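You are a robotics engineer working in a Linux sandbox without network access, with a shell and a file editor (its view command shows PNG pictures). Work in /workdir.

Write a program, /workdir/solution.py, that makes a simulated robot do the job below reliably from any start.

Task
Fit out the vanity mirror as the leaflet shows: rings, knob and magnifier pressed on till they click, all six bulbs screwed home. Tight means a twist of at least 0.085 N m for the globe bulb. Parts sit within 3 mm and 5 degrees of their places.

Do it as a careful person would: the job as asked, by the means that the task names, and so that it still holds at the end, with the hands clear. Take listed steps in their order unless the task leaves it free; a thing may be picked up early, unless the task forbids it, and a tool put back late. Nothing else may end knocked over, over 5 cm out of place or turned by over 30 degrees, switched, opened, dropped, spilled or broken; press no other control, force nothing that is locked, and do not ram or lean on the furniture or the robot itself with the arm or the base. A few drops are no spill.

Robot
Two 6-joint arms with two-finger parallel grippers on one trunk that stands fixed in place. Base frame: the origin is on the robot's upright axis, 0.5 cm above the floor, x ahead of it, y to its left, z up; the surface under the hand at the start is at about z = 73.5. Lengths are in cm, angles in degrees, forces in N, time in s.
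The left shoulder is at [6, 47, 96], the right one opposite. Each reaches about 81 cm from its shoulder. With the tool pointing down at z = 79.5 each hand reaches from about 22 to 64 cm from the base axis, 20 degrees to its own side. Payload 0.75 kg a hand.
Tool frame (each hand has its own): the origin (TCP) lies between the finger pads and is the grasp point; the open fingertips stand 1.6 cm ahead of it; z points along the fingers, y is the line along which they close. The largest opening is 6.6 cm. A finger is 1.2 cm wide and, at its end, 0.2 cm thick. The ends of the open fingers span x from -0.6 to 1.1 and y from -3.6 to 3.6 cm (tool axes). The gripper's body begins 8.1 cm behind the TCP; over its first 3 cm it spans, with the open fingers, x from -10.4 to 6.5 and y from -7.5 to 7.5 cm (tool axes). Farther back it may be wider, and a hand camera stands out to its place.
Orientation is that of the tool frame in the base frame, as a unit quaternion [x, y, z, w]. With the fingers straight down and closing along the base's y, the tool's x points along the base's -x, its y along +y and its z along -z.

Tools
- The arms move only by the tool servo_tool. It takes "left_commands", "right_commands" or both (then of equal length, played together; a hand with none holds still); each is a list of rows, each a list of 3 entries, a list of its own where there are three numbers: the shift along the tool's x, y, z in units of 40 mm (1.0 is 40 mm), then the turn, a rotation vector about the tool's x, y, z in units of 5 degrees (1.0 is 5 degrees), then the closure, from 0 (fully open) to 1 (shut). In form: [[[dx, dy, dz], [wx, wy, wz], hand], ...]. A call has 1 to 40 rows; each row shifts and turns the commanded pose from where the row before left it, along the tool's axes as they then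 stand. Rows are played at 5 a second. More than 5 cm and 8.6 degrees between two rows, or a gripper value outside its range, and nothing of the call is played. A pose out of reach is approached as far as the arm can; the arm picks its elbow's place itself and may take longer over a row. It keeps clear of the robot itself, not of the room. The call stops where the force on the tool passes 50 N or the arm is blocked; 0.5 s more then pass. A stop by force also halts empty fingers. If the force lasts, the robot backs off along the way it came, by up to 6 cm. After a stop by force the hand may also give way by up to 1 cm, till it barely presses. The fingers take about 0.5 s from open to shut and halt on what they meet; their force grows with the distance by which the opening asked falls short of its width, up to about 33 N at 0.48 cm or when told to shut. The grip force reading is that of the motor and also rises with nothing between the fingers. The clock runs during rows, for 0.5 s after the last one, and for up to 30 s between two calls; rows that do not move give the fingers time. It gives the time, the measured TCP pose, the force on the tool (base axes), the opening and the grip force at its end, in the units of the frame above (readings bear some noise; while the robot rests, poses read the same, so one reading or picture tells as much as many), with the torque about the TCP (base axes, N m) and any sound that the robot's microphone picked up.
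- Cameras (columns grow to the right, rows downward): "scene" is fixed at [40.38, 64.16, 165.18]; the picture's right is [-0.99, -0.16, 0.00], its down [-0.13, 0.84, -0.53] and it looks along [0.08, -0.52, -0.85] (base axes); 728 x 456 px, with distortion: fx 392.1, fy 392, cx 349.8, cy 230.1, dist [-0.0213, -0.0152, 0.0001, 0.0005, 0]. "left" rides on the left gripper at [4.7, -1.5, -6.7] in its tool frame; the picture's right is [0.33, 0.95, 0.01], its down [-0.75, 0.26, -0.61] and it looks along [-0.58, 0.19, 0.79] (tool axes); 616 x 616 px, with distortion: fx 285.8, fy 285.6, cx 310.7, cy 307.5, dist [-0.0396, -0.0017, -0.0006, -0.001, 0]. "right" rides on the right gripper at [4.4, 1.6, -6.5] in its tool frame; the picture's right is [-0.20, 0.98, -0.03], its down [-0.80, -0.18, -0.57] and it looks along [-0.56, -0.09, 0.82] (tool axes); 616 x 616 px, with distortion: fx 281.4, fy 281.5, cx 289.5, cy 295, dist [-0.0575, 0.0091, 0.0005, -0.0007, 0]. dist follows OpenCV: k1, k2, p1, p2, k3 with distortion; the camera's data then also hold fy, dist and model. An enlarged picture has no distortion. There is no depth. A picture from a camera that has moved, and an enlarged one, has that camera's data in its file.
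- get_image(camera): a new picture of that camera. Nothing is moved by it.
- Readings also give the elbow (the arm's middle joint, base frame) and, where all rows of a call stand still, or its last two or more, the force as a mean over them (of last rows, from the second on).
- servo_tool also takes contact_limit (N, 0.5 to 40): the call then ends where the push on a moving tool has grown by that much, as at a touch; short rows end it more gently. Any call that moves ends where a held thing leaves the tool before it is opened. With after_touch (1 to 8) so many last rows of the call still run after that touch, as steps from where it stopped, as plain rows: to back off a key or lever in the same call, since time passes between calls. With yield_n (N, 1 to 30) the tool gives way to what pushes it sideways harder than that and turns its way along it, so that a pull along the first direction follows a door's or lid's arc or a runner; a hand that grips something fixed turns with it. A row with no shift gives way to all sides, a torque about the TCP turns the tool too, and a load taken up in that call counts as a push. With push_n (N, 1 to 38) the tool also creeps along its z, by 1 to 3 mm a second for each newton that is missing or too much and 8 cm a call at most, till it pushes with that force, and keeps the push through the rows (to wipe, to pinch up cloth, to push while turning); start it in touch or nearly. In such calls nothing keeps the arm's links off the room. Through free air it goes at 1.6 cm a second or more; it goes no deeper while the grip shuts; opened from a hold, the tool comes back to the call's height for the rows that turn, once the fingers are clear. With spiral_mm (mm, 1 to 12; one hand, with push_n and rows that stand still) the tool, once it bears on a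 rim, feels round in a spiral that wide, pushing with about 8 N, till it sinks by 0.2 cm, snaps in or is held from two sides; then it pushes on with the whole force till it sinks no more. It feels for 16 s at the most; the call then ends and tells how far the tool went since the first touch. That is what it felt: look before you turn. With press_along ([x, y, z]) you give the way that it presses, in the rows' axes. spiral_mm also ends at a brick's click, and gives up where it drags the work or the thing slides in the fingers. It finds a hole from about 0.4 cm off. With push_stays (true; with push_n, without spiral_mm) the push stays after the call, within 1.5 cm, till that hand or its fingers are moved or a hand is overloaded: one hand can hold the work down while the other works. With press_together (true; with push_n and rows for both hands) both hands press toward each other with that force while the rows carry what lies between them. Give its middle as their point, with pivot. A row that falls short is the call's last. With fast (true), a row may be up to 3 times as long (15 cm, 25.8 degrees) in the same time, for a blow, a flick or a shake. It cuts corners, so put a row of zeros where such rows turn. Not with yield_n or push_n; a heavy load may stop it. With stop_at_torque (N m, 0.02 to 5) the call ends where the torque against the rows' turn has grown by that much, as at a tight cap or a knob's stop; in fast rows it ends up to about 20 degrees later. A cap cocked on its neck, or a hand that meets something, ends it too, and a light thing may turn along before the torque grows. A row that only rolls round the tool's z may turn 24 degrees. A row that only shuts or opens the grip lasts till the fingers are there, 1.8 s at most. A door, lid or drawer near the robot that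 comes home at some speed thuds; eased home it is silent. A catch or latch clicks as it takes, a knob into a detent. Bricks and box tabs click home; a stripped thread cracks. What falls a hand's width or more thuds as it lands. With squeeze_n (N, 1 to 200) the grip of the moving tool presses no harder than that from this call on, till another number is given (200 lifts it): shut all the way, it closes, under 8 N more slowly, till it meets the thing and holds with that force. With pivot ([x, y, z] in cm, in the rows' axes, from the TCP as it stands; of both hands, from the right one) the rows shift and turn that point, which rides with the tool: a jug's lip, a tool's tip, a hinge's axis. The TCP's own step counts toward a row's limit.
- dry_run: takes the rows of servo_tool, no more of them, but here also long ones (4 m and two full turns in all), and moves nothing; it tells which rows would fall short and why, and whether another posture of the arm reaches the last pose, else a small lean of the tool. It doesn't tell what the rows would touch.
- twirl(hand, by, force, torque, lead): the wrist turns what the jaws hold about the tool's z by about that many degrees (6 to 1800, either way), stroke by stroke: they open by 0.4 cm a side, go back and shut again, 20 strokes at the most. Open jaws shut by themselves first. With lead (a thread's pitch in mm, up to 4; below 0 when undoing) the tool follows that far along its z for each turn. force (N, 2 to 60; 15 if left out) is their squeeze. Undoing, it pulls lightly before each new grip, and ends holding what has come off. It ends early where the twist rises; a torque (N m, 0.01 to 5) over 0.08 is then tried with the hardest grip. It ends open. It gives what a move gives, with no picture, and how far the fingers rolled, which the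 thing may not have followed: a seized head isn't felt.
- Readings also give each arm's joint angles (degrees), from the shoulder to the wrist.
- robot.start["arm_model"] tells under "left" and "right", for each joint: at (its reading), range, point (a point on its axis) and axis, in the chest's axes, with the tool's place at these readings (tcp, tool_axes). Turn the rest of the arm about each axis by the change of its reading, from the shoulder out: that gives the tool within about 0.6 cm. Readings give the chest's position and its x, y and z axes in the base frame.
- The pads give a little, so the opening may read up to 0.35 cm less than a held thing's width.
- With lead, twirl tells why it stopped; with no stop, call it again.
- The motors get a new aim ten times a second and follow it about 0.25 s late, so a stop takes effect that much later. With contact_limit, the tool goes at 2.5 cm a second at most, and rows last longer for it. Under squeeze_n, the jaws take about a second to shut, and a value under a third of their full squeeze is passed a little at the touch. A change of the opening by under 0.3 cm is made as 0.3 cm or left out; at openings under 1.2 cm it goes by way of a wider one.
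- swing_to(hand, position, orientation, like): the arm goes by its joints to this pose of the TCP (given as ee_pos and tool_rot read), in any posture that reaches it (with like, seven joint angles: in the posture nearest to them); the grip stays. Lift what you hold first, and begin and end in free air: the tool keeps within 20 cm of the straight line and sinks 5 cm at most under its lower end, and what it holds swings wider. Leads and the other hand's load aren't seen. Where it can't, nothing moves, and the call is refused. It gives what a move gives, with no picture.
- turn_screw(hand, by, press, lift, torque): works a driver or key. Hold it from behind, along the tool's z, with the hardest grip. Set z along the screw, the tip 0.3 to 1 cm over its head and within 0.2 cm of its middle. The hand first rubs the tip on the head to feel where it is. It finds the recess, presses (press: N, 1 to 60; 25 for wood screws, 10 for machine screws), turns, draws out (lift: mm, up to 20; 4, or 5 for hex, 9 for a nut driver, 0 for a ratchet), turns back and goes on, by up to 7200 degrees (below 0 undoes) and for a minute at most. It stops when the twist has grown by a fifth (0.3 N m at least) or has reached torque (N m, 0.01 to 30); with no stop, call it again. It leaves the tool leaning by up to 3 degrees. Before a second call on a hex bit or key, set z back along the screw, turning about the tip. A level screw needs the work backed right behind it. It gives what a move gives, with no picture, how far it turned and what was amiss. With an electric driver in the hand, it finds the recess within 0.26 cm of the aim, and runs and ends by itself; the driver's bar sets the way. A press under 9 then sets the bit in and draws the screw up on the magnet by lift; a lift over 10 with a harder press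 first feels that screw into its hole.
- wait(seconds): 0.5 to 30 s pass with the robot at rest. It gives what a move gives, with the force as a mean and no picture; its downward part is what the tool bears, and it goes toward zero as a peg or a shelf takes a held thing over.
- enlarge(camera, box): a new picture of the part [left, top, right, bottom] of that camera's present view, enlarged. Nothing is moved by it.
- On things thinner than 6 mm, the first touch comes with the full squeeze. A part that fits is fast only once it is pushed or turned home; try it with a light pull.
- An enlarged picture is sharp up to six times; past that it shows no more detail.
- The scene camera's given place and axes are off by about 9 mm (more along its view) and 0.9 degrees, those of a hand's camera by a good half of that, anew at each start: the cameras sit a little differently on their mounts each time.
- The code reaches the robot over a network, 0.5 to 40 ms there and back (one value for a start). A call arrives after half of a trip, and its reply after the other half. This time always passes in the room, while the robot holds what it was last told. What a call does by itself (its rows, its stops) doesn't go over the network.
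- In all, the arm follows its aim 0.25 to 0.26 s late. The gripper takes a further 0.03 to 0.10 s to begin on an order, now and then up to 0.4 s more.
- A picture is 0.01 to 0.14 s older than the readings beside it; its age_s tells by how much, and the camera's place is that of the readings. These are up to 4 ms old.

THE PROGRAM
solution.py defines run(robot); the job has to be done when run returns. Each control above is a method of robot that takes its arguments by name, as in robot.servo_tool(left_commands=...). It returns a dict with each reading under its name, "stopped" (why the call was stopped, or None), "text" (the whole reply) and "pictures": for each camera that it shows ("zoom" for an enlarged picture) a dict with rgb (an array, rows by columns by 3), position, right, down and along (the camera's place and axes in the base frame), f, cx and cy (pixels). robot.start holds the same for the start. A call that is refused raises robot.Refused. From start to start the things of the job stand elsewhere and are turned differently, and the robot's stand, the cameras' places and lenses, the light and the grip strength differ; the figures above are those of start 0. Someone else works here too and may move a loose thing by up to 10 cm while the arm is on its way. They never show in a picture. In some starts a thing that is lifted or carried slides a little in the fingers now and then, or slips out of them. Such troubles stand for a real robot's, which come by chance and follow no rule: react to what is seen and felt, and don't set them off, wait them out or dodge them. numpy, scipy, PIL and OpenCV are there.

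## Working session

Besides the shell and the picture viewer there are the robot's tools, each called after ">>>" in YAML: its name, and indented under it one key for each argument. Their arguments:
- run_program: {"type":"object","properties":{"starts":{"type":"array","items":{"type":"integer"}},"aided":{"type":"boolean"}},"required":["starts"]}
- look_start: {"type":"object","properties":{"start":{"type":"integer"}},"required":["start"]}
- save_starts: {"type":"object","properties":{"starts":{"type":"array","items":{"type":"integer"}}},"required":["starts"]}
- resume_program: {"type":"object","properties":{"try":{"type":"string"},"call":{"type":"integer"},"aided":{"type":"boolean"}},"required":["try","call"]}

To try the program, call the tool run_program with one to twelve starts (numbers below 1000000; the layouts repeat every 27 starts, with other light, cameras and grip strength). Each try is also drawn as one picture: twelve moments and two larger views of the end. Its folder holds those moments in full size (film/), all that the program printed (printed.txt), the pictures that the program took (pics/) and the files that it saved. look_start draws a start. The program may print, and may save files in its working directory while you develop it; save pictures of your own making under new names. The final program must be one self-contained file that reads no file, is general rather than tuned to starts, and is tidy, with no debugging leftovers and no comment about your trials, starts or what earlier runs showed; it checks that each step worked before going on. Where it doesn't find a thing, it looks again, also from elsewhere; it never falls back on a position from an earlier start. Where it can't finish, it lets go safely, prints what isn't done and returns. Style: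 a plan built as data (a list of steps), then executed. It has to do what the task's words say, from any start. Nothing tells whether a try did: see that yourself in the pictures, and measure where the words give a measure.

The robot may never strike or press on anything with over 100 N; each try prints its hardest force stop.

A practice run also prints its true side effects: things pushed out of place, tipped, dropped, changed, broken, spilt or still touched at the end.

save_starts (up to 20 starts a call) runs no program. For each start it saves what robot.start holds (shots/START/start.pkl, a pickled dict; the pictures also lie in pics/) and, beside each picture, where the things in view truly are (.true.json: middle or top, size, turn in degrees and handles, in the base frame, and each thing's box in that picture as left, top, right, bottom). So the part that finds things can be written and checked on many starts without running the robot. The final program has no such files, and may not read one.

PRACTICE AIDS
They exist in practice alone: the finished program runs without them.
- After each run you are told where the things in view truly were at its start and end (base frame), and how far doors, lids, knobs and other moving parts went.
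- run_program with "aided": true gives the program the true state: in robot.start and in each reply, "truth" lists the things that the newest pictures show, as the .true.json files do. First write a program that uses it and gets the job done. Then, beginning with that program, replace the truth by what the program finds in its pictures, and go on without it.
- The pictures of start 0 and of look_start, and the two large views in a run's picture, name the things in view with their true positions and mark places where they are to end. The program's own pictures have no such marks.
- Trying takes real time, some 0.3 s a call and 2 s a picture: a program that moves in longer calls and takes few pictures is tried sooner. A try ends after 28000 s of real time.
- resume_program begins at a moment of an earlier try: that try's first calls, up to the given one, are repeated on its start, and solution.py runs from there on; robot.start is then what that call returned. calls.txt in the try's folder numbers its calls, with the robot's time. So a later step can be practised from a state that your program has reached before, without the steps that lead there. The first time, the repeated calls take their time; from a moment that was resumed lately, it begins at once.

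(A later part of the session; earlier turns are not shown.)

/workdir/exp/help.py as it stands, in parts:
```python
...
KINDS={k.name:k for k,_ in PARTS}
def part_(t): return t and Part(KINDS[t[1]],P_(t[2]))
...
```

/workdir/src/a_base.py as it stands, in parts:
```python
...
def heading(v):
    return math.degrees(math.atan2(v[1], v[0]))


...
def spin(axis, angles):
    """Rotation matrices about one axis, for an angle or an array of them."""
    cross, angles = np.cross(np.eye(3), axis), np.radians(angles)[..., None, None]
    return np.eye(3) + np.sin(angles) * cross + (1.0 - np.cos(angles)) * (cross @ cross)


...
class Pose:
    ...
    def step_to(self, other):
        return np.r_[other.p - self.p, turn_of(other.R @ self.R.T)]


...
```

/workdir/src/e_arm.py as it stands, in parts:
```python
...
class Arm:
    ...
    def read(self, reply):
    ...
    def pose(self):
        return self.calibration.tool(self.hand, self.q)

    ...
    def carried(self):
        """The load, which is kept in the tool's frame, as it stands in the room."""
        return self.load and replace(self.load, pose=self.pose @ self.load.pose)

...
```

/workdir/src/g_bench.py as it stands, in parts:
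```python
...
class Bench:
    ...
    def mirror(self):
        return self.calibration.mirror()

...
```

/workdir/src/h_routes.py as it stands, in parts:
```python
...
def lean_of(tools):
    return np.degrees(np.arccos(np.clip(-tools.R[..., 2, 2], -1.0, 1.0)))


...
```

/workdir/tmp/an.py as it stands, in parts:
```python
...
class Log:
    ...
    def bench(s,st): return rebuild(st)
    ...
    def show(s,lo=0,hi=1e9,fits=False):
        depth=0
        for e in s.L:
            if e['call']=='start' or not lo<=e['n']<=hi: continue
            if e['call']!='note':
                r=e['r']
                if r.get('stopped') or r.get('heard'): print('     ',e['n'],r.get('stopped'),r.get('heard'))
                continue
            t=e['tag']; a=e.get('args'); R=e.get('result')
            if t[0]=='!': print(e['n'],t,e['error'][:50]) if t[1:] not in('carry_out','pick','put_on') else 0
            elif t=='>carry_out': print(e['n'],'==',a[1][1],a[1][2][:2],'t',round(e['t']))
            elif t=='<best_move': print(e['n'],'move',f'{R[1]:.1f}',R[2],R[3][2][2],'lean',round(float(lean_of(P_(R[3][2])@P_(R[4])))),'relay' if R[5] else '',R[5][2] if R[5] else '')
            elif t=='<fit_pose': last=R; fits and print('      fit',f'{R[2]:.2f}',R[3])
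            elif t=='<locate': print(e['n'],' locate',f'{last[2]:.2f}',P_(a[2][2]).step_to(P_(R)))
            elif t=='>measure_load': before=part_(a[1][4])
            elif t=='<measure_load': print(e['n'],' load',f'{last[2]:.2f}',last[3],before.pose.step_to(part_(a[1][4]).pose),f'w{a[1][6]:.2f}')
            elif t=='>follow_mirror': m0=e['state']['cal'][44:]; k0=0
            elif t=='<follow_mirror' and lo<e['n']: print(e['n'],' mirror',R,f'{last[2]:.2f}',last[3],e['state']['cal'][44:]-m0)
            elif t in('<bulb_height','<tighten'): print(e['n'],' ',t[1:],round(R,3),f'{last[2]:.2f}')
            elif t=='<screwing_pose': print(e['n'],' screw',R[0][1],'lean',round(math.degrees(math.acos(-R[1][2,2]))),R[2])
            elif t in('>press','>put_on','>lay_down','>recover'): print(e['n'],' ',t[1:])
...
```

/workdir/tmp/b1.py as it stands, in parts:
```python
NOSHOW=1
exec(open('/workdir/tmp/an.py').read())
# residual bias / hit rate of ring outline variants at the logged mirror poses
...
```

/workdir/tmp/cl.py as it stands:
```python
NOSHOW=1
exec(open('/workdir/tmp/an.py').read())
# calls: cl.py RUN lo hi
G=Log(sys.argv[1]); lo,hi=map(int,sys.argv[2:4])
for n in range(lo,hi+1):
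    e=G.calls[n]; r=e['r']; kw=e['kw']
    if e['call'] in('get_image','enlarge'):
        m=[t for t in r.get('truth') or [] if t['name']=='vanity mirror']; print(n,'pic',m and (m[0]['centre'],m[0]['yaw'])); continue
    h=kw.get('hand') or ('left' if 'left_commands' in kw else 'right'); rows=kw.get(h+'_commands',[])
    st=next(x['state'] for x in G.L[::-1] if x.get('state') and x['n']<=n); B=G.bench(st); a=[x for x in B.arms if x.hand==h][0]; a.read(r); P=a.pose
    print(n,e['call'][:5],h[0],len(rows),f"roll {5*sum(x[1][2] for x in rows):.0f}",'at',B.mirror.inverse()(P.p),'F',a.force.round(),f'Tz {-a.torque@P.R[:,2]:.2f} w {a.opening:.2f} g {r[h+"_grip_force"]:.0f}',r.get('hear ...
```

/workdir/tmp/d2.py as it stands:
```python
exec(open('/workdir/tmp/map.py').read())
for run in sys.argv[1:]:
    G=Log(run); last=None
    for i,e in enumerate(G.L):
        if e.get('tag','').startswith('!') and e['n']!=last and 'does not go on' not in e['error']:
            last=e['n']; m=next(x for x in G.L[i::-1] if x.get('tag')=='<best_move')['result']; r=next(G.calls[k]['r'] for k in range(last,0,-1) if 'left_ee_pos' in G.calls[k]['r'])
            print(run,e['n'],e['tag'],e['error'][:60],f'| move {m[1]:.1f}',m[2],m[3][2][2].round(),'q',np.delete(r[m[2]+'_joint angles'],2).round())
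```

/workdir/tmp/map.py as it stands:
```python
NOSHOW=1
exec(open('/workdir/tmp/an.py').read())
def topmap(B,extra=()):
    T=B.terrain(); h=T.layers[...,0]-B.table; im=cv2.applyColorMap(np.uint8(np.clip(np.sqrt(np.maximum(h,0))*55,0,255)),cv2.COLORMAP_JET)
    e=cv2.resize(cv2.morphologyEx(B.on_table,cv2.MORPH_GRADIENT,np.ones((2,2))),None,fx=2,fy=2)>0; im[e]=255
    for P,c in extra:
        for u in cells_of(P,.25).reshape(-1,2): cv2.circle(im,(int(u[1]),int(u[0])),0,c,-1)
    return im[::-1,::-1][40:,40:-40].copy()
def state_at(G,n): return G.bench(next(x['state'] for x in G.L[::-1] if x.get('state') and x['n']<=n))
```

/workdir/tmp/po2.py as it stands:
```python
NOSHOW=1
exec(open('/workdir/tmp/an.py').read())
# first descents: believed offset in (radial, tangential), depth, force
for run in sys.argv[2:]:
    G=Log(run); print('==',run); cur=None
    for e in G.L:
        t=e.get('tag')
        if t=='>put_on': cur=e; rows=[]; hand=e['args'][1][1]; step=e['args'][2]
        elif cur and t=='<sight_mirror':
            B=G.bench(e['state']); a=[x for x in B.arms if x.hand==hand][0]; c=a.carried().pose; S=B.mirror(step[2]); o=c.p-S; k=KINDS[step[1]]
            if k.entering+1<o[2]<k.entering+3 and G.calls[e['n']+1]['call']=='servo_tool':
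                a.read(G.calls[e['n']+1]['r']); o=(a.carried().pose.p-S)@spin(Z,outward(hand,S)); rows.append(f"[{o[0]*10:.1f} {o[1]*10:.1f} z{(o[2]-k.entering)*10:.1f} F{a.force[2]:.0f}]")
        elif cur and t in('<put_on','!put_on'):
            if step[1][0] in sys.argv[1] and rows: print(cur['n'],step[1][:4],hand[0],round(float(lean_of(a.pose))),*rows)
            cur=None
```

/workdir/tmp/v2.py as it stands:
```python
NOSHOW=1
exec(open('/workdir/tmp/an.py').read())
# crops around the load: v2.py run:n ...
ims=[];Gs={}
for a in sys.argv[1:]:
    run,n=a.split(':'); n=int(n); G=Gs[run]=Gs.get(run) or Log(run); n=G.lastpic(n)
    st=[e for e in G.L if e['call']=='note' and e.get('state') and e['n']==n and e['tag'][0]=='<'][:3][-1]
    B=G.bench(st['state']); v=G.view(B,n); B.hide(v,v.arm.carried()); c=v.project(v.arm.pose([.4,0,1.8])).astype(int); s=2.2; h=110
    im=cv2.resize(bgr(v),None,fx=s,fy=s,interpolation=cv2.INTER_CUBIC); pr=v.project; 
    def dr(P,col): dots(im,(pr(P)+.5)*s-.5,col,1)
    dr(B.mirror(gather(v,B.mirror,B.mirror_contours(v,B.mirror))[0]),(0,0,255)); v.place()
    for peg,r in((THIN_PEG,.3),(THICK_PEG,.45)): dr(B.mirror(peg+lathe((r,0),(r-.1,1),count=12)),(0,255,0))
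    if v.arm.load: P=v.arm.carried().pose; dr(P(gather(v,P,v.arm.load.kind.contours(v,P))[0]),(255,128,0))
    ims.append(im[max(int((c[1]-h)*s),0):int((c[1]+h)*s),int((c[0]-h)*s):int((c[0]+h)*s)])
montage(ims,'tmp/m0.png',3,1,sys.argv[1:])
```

```bash
cd /workdir && python tmp/an.py 028_start244 100 260 | cut -c1-200 | grep -v "mirror True" | head -50; python tmp/cl.py 028_start244 144 170 | cut -c1-150 | grep -v swing
```

```text
      100 None snap
102 == magnifier [ -3.5 -10. ] t 163
102 move 5.8 right [ 67.   -34.5   74.59] lean 45  
110  locate 0.91 [-0.42  0.11  0.06  0.    0.    0.  ]
115  load 0.83 71 [ 0.04 -0.01 -0.06 -0.01  0.14 -0.03] w5.20
115   put_on
120  load 0.87 73 [ 0.01  0.04 -0.04 -0.33  0.15  0.31] w5.20
123  load 0.85 70 [-0.   -0.01  0.02  0.    0.02 -0.04] w5.20
      125 stopped in row 3 (right hand): it sank and bears again, or is held from two sides; the commanded pose is now the measured one snap
126  load 0.82 71 [ 0.04  0.01 -0.1  -0.01  2.06  0.06] w5.18
128 == ring [-11.6  -8. ] t 208
128 move 2.3 right [ 31.5  -10.    74.59] lean 30  
134  locate 0.92 [ 0.13 -0.4  -0.01  0.    0.    0.  ]
139  load 1.00 113 [-0.02 -0.01  0.   -0.07 -0.13  0.04] w3.62
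139   put_on
144  load 0.97 110 [-0.01 -0.    0.01 -0.02 -0.07  0.  ] w3.62
147  load 0.96 109 [ 0.   -0.   -0.    0.09  0.05 -0.04] w3.62
      149 stopped in row 3 (right hand): it sank and bears again, or is held from two sides; the commanded pose is now the measured one None
154  load 0.41 42 [0. 0. 0. 0. 0. 0.] w3.60
157  load 0.54 61 [-0.53 -0.11 -0.39 -0.09  1.17  0.26] w3.60
      159 stopped in row 3 (right hand): it sank and bears again, or is held from two sides; the commanded pose is now the measured one None
164  load 0.37 41 [0. 0. 0. 0. 0. 0.] w3.58
167  load 0.39 42 [0. 0. 0. 0. 0. 0.] w3.58
      169 stopped in row 3 (right hand): it sank and bears again, or is held from two sides; the commanded pose is now the measured one None
174  load 0.33 35 [0. 0. 0. 0. 0. 0.] w3.58
177  load 0.44 49 [0. 0. 0. 0. 0. 0.] w3.58
      179 stopped in row 3 (right hand): it sank and bears again, or is held from two sides; the commanded pose is now the measured one None
184  load 0.45 51 [0. 0. 0. 0. 0. 0.] w3.56
187  load 0.38 43 [0. 0. 0. 0. 0. 0.] w3.56
      189 stopped in row 3 (right hand): it sank and bears again, or is held from two sides; the commanded pose is now the measured one None
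190   recover
190 !recover there is no room to lay the ring down
190 == ring [-11.6  -8. ] t 339
190 move 3.1 right [ 42.5  -31.    74.59] lean 30  
195  locate 0.99 [ 0.39 -0.02  0.06  0.    0.    0.  ]
200  load 1.00 110 [-0.03 -0.01 -0.01 -0.15 -0.04 -0.09] w3.62
200   put_on
205  load 0.98 106 [ 0.    0.    0.    0.    0.36 -0.02] w3.62
208  load 0.86 95 [-0.01  0.   -0.   -0.09 -0.26 -0.07] w3.62
215  load 0.93 102 [ 0.    0.   -0.    0.06 -0.21  0.04] w3.62
218  load 0.89 99 [-0.01  0.   -0.   -0.08 -0.44 -0.07] w3.62
225  load 0.94 104 [ 0.01  0.   -0.01  0.06 -0.09  0.06] w3.62
228  load 0.99 109 [-0.01 -0.   -0.    0.08 -0.44  0.05] w3.62
235  load 0.93 103 [ 0.08 -0.    0.02  0.14 -0.84  0.04] w3.60
238  load 0.97 108 [-0.   -0.   -0.   -0.03 -0.18 -0.07] w3.60
245  load 0.94 102 [ 0.    0.   -0.02  0.1  -1.11  0.07] w3.60
248  load 0.97 107 [-0.01 -0.   -0.    0.04 -0.4  -0.  ] w3.60
      250 stopped in row 3 (right hand): it sank and bears again, or is held from two sides; the commanded pose is now the measured one None
251   recover
251   lay_down
144 pic []
145 servo r 5 roll -0 at [-12.27  -7.7    9.49] F [-13.  -7.  -1.] Tz 0.00 w 3.62 g 33  
146 servo r 6 roll 0 at [-11.82  -8.     6.2 ] F [2. 1. 2.] Tz -0.01 w 3.62 g 33  
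147 pic []
148 servo r 7 roll 0 at [-11.97  -8.01   3.61] F [ 6.  2. 10.] Tz -0.02 w 3.62 g 33  
149 servo r 3 roll 0 at [-11.78  -7.92   3.12] F [-1. -0. 10.] Tz 0.02 w 3.60 g 33  stopped in row 3 (right hand): it sank and bears again, or i
150 servo r 8 roll -1 at [-11.72  -8.09   9.22] F [-2. -0. -4.] Tz 0.02 w 3.60 g 33  
151 servo r 3 roll 0 at [-14.38  -7.54  12.03] F [13.  6. -0.] Tz 0.00 w 3.60 g 33  
153 servo r 4 roll 1 at [-14.64  -7.26  10.37] F [-10.  -5.  -1.] Tz -0.03 w 3.60 g 33  
154 pic []
155 servo r 5 roll -0 at [-12.17  -7.87   9.41] F [-12.  -7.  -0.] Tz 0.01 w 3.60 g 33  
156 servo r 6 roll 0 at [-12.03  -7.81   5.49] F [-7. -4.  1.] Tz 0.01 w 3.60 g 33  
157 pic []
158 servo r 6 roll 0 at [-11.97  -8.02   3.85] F [-2. -2.  9.] Tz -0.02 w 3.60 g 34  
159 servo r 3 roll 0 at [-12.47  -7.89   3.43] F [-1. -0. 10.] Tz -0.04 w 3.58 g 33  stopped in row 3 (right hand): it sank and bears again, or i
160 servo r 6 roll -1 at [-12.42  -8.04   7.81] F [-3.  0. -4.] Tz -0.02 w 3.58 g 33  
161 servo r 3 roll 0 at [-14.91  -7.41  10.39] F [11.  6. -2.] Tz -0.04 w 3.58 g 33  
163 servo r 4 roll 1 at [-15.05  -6.96  10.28] F [-5. -3.  1.] Tz 0.04 w 3.58 g 33  
164 pic []
165 servo r 5 roll -0 at [-12.33  -7.61   9.2 ] F [-12.  -6.  -0.] Tz 0.02 w 3.58 g 34  
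166 servo r 6 roll 1 at [-12.2   -7.71   5.38] F [2. 3. 2.] Tz 0.01 w 3.58 g 32  
167 pic []
168 servo r 6 roll 0 at [-12.32  -7.93   3.34] F [-11.  -6.   6.] Tz 0.05 w 3.58 g 33  
169 servo r 3 roll 0 at [-12.09  -7.92   3.04] F [-2. -4. 10.] Tz -0.02 w 3.58 g 33  stopped in row 3 (right hand): it sank and bears again, or i
170 servo r 7 roll -1 at [-11.98  -8.02   7.71] F [ 5.  2. -2.] Tz -0.04 w 3.58 g 33  
```

```bash
cd /workdir && rm -f tmp/m0.png; python tmp/v2.py 028_start244:147 028_start244:154 028_start244:167 028_start244:208 028_start244:228 028_start244:238; python tmp/cl.py 028_start244 208 242 | cut -c1-150 | grep -E "  [23]\.[0-9 ]+\] F"
```

```text
209 servo r 6 roll 0 at [-11.76  -7.38   3.05] F [-1. -0.  6.] Tz -0.02 w 3.62 g 33  
210 servo r 3 roll 0 at [-12.04  -7.07   2.97] F [ 1. -1.  9.] Tz -0.04 w 3.62 g 33  
219 servo r 6 roll 1 at [-11.78  -7.4    3.02] F [-3.  0. 13.] Tz -0.00 w 3.62 g 33  
220 servo r 3 roll 0 at [-12.11  -7.06   3.  ] F [ 2. -0.  9.] Tz 0.06 w 3.62 g 33  
229 servo r 5 roll -0 at [-11.93  -7.44   3.03] F [-1. -0.  6.] Tz -0.01 w 3.62 g 32  
230 servo r 3 roll 0 at [-12.14  -7.13   2.91] F [ 0. -0. 10.] Tz 0.03 w 3.60 g 32  
239 servo r 6 roll 0 at [-11.86  -7.26   2.92] F [-1. -1.  5.] Tz 0.01 w 3.60 g 32  
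240 servo r 3 roll 0 at [-11.96  -7.08   2.87] F [-0. -2. 10.] Tz -0.11 w 3.60 g 33  
```

View /workdir/tmp/m0.png

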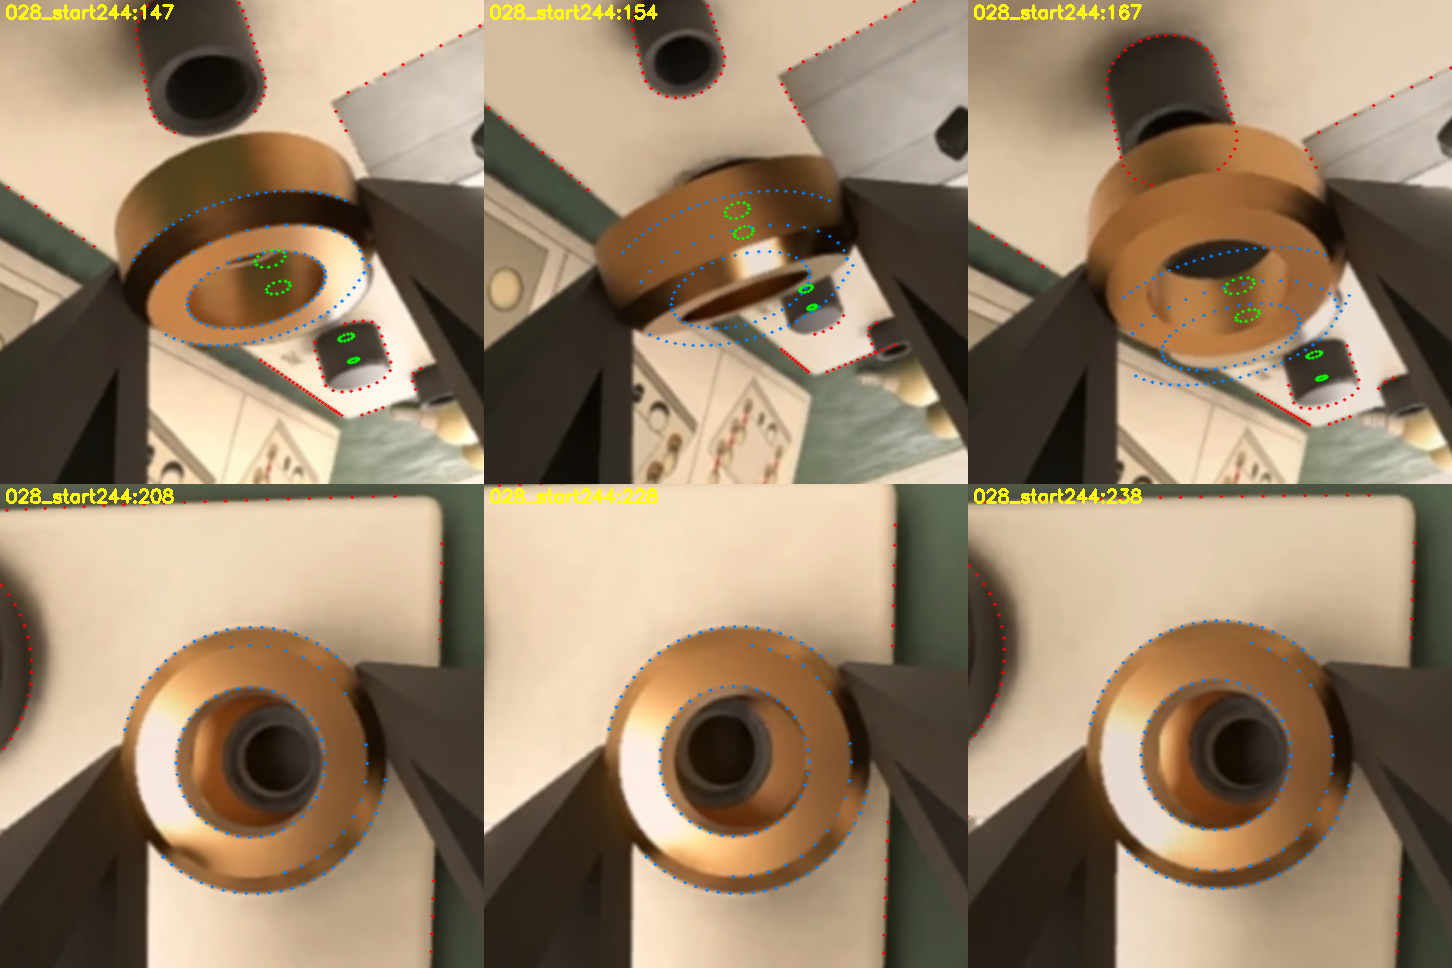

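```bash
cd /workdir && cat > tmp/sp.py <<'E'
NOSHOW=1
exec(open('/workdir/tmp/an.py').read())
from collections import Counter
rows=[];C=Counter()
for run in sys.argv[1:]:
    G=Log(run)
    for i,e in enumerate(G.L):
        t=e.get('tag')
        if t=='>put_on': hand=e['args'][1][1]; step=e['args'][2]; first=True; C[step[1]]+=1
        elif t=='<sight_mirror': st=e['state']
        elif t=='>feel_round' and first:
            first=False; B=G.bench(st); a=[x for x in B.arms if x.hand==hand][0]; k=KINDS[step[1]]; S=B.mirror(step[2]); o=[]
            for n in (e['n'],e['n']+1):
                a.read(G.calls[n]['r']); yaw=heading(a.pose.R[:,1])-90; o.append((a.carried().pose.p-S-Z*k.entering)@spin(Z,yaw)*10)
            ld=next(x for x in G.L[i:] if x.get('tag')=='<measure_load'); sup=next(x for x in G.L[G.L.index(ld) if 0 else [id(y) for y in G.L].index(id(ld))::-1] if x.get('tag')=='<fit_pose')['result'][2]
            rows.append((step[1][0],o[1][2]<-7,f"{run[-3:]}:{e['n']} L{lean_of(a.pose):.0f} {o[0].round(1)} {o[1].round(1)} dt{G.calls[n]['r']['t']-G.calls[n-1]['r']['t']:.0f} s{sup:.2f} sw{a.load.pose.step_to(part_(ld['args'][1][4]).pose)[4]:.0f}"))
print(C,Counter(r[:2] for r in rows))
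for r in sorted(rows): print(*r)
E
python tmp/sp.py runs/028_* runs/027_* > tmp/o.txt; head -1 tmp/o.txt; grep False tmp/o.txt | tail -n +2; grep "r True" tmp/o.txt | awk 'NR%3==0'
```

```text
Counter({'ring': 115, 'bulb': 110, 'knob': 17, 'magnifier': 17}) Counter({('r', np.True_): 51, ('r', np.False_): 13, ('m', np.True_): 9, ('k', np.True_): 6})
r False 220:337 L31 [ 2.   0.6 -0.9] [ 0.9 -0.1 -7. ] dt5 s1.00 sw9
r False 226:195 L36 [-1.  -0.1 -0.3] [-0.2 -0.3 -6.2] dt3 s0.38 sw0
r False 226:330 L11 [ 0.1  1.1 -0.3] [ 2.7  1.1 -5.3] dt8 s0.41 sw0
r False 226:522 L22 [ 1.1  8.4 -0.2] [ 3.8  6.1 -2. ] dt17 s0.94 sw4
r False 227:136 L2 [-1.3 -0.6 -0.9] [-0.9 -0.3 -6.8] dt10 s0.94 sw-6
r False 229:315 L14 [-1.6 -1.9 -0. ] [-2.1 -0.4 -5.8] dt7 s0.67 sw2
r False 230:232 L12 [ 1.   1.2 -0.9] [ 3.1  0.3 -6.7] dt4 s0.35 sw0
r False 232:457 L2 [ 0.3  1.2 -0.5] [ 1.9  0.4 -6.7] dt6 s0.47 sw0
r False 244:148 L30 [ 0.9 -1.  -0.8] [ 2.6  0.3 -5.7] dt14 s0.41 sw0
r False 244:209 L32 [-0.6 -0.4 -1. ] [ 2.8  1.  -1.6] dt17 s0.93 sw-0
r False 244:318 L32 [-0.5 -1.3 -0.4] [ 2.8 -0.2 -2.3] dt17 s0.91 sw-2
r False 244:443 L16 [-6.6  3.5 10.5] [-2.   0.  -1.1] dt3 s0.96 sw-4
r False 244:548 L31 [ 0.5  0.6 -1.9] [-1.  -0.7 -2.1] dt17 s0.98 sw1
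r True 217:445 L31 [ 0.5  0.8 -1.1] [  0.6   0.8 -15.9] dt3 s0.82 sw1
r True 218:242 L0 [-2.   1.6  0.6] [  1.   -1.7 -15.6] dt5 s0.76 sw1
r True 221:199 L22 [-1.7  1.3  0.1] [-0.7 -0.2 -8. ] dt6 s0.97 sw-7
r True 222:252 L1 [ 0.5  0.2 -0.9] [  0.4  -0.2 -14.5] dt5 s0.76 sw1
r True 222:510 L33 [ 0.   0.6 -2.3] [ -4.    0.5 -15.1] dt18 s0.85 sw3
r True 223:334 L42 [  1.   -0.3 -11.6] [ -6.7   0.8 -15.1] dt17 s0.79 sw3
r True 225:263 L2 [ 0.3 -0.4 -1.1] [ -0.   -0.5 -14.4] dt4 s0.87 sw0
r True 226:436 L1 [-0.6  1.  -0.2] [ -0.7   0.4 -14.6] dt6 s0.83 sw-0
r True 227:231 L46 [ 1.1 -0.2 -2.1] [  1.7  -0.2 -16.1] dt4 s0.69 sw0
r True 228:232 L27 [-1.4  1.2 -0.7] [-2.1  0.7 -8.1] dt10 s0.93 sw-12
r True 229:393 L41 [ 0.6 -0.  -1.4] [ -1.8   0.6 -15.8] dt18 s0.77 sw2
r True 232:396 L19 [-2.8  0.2 -1.1] [-0.7  0.1 -7.9] dt3 s0.99 sw-9
r True 238:180 L21 [ 0.3 -1.2 -0.7] [  1.8  -0.2 -14.8] dt9 s0.85 sw5
r True 239:227 L32 [-1.5 -1.5 -0.6] [ -0.2   0.2 -15.3] dt4 s0.91 sw-2
r True 239:421 L47 [ 0.6  1.2 -1.4] [  1.1   0.8 -14.9] dt5 s0.75 sw1
r True 244:699 L32 [ 1.5  0.8 -0.2] [  0.7   0.7 -14.5] dt7 s0.82 sw5
r True 265:245 L1 [ 1.4 -0.1 -0.1] [  0.2  -0.2 -15.3] dt3 s0.75 sw1
```

```bash
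cd /workdir && python tmp/d2.py 028_start227 028_start232 028_start265 028_start223 028_start225 028_start228| cut -c1-130; python tmp/po2.py b 028_start227; python tmp/an.py 028_start227 480 560 | cut -c1-200 | grep -v "mirror True" | head -22
```

```text
028_start227 784 !screw the fingers missed the bulb | move 5.1 left [59. 34. 76.] q [  45.   54.   52.    1.   64. -167.]
028_start227 833 !bulb_height the bulb is not in its socket | move 5.1 left [59. 34. 76.] q [45. 50. 50.  1. 71. -0.]
028_start227 881 !bulb_height the bulb is not in its socket | move 5.1 left [59. 34. 76.] q [ 49.  47.  55. -11.  66.  53.]
028_start227 929 !bulb_height the bulb is not in its socket | move 5.1 left [59. 34. 76.] q [ 40.  48.  54.  13.  67. -53.]
028_start227 978 !bulb_height the bulb is not in its socket | move 5.1 left [59. 34. 76.] q [  0.   3. 102.   0.  75.   0.]
028_start227 1027 !bulb_height the bulb is not in its socket | move 5.1 left [59. 34. 76.] q [45. 36. 79.  1. 38. -1.]
028_start232 87 !locate the magnifier is no longer where it was | move 0.0 right [ 34. -20.  77.] q [ 44.  19. 111.  -0.  52. -57.
028_start232 128 !best_move no magnifier lies where it can be taken | move 0.0 right [ 34. -20.  77.] q [  0.   2. 103.  -0.  75. 
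028_start232 171 !locate the magnifier is no longer where it was | move 0.0 right [ 28. -20.  77.] q [ 50.  14. 118.   0.  49.  24
028_start232 222 !pick the fingers missed the magnifier | move 0.0 right [ 28. -20.  77.] q [  50.   20.  121.    0.   39. -141.]
028_start232 280 !locate the magnifier is no longer where it was | move 0.9 right [ 28. -18.  77.] q [ 58.  15. 116. -13.  50. 101
028_start232 337 !locate the magnifier is no longer where it was | move 1.2 right [ 28. -21.  77.] q [ 51.  17. 112.  -4.  61. 163
028_start265 133 !locate the ring is no longer where it was | move 0.9 right [ 58. -40.  74.] q [ 8. 39. 82.  1. 50. -9.]
028_start265 369 !pick the fingers missed the bulb | move 23.2 right [64. -4. 76.] q [ 36.  68.  41.   2.  31. -14.]
028_start223 211 !locate the ring is no longer where it was | move 8.9 right [ 34. -49.  75.] q [  -8.   12.  127.    7.   48. -14
028_start223 366 !pick the fingers missed the ring | move 2.3 right [ 70. -27.  75.] q [20. 63. 46. -2. 40.  4.]
028_start225 61 !locate the knob is no longer where it was | move 0.7 right [30.  3. 74.] q [ 64.  52.  54.   3.  74. -40.]
028_start225 336 !best_move no ring lies where it can be taken | move 1.1 left [47.  0. 77.] q [ 30.  58.  42.  15.  68. -46.]
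028_start228 811 !best_move no bulb lies where it can be taken | move 16.0 left [47. 11. 77.] q [ 38.  53.  52.   8.  80. -34.]
== 028_start227
360 bulb r 41 [-0.5 0.4 z-5.4 F1]
426 bulb l 59 [-0.8 -0.3 z-7.4 F3]
495 bulb l 47 [1.2 -0.1 z-1.7 F3] [-0.8 1.3 z-1.0 F5] [1.9 0.9 z-1.1 F10] [1.2 1.0 z-1.2 F6] [2.7 -0.5 z-0.9 F5]
609 bulb l 41 [-0.7 -0.9 z-4.9 F2]
678 bulb l 50 [-0.3 -0.4 z-6.2 F2]
759 bulb l 50 [-1.1 0.0 z-7.3 F3]
1098 bulb l 41 [1.1 -0.0 z-2.1 F2]
482   bulb_height 4.548 0.98
482 == bulb [11.6 -8. ] t 853
482 move 5.1 left [33.08 17.82 75.7 ] lean 30  
490  locate 0.77 [-0.02  0.03  0.1   0.51  0.3  -3.34]
495  load 0.59 44 [ 0.01 -0.03  0.02  0.27 -1.4  -0.21] w3.63
495   put_on
500  load 0.32 25 [0. 0. 0. 0. 0. 0.] w3.63
503  load 0.41 30 [0. 0. 0. 0. 0. 0.] w3.63
510  load 0.42 37 [0. 0. 0. 0. 0. 0.] w3.63
513  load 0.43 34 [0. 0. 0. 0. 0. 0.] w3.63
521  load 0.42 36 [ 0.04  0.02 -0.03  0.76 -0.66 -0.31] w3.63
524  load 0.49 36 [0. 0. 0. 0. 0. 0.] w3.63
532  load 0.32 26 [0. 0. 0. 0. 0. 0.] w3.61
535  load 0.40 33 [0. 0. 0. 0. 0. 0.] w3.61
543  load 0.37 31 [0. 0. 0. 0. 0. 0.] w3.61
546  load 0.43 36 [0. 0. 0. 0. 0. 0.] w3.61
550   recover
550   lay_down
554  load 0.50 42 [-0.07 -0.03 -0.01 -0.4   1.3   0.19] w3.59
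```

```bash
cd /workdir && wc -l src/*.py && cat build.sh && ls runs | tail -5 && ls runs/028* | head -30
```

```text
  172 src/a_base.py
  220 src/b_vision.py
  140 src/c_shapes.py
   84 src/d_calibration.py
  232 src/e_arm.py
  230 src/f_search.py
  322 src/g_bench.py
  165 src/h_routes.py
  356 src/i_fitter.py
   28 src/j_run.py
 1949 total
#!/bin/bash
# build.sh        -> final solution.py ; build.sh e5 -> dev experiment
cd /workdir
if [ -z "$1" ]; then cat src/*.py > solution.py; else cat src/*.py exp/dev.py exp/help.py exp/$1.py > solution.py; fi
python -m py_compile solution.py && wc -l solution.py
028_start230
028_start231
028_start232
028_start244
028_start265
runs/028_start221:
calls.txt
film
film.png
log.pkl
pics
printed.txt
solution.py

runs/028_start223:
calls.txt
film
film.png
log.pkl
pics
printed.txt
solution.py

runs/028_start225:
calls.txt
film
film.png
log.pkl
pics
printed.txt
solution.py

runs/028_start226:
calls.txt
film
```

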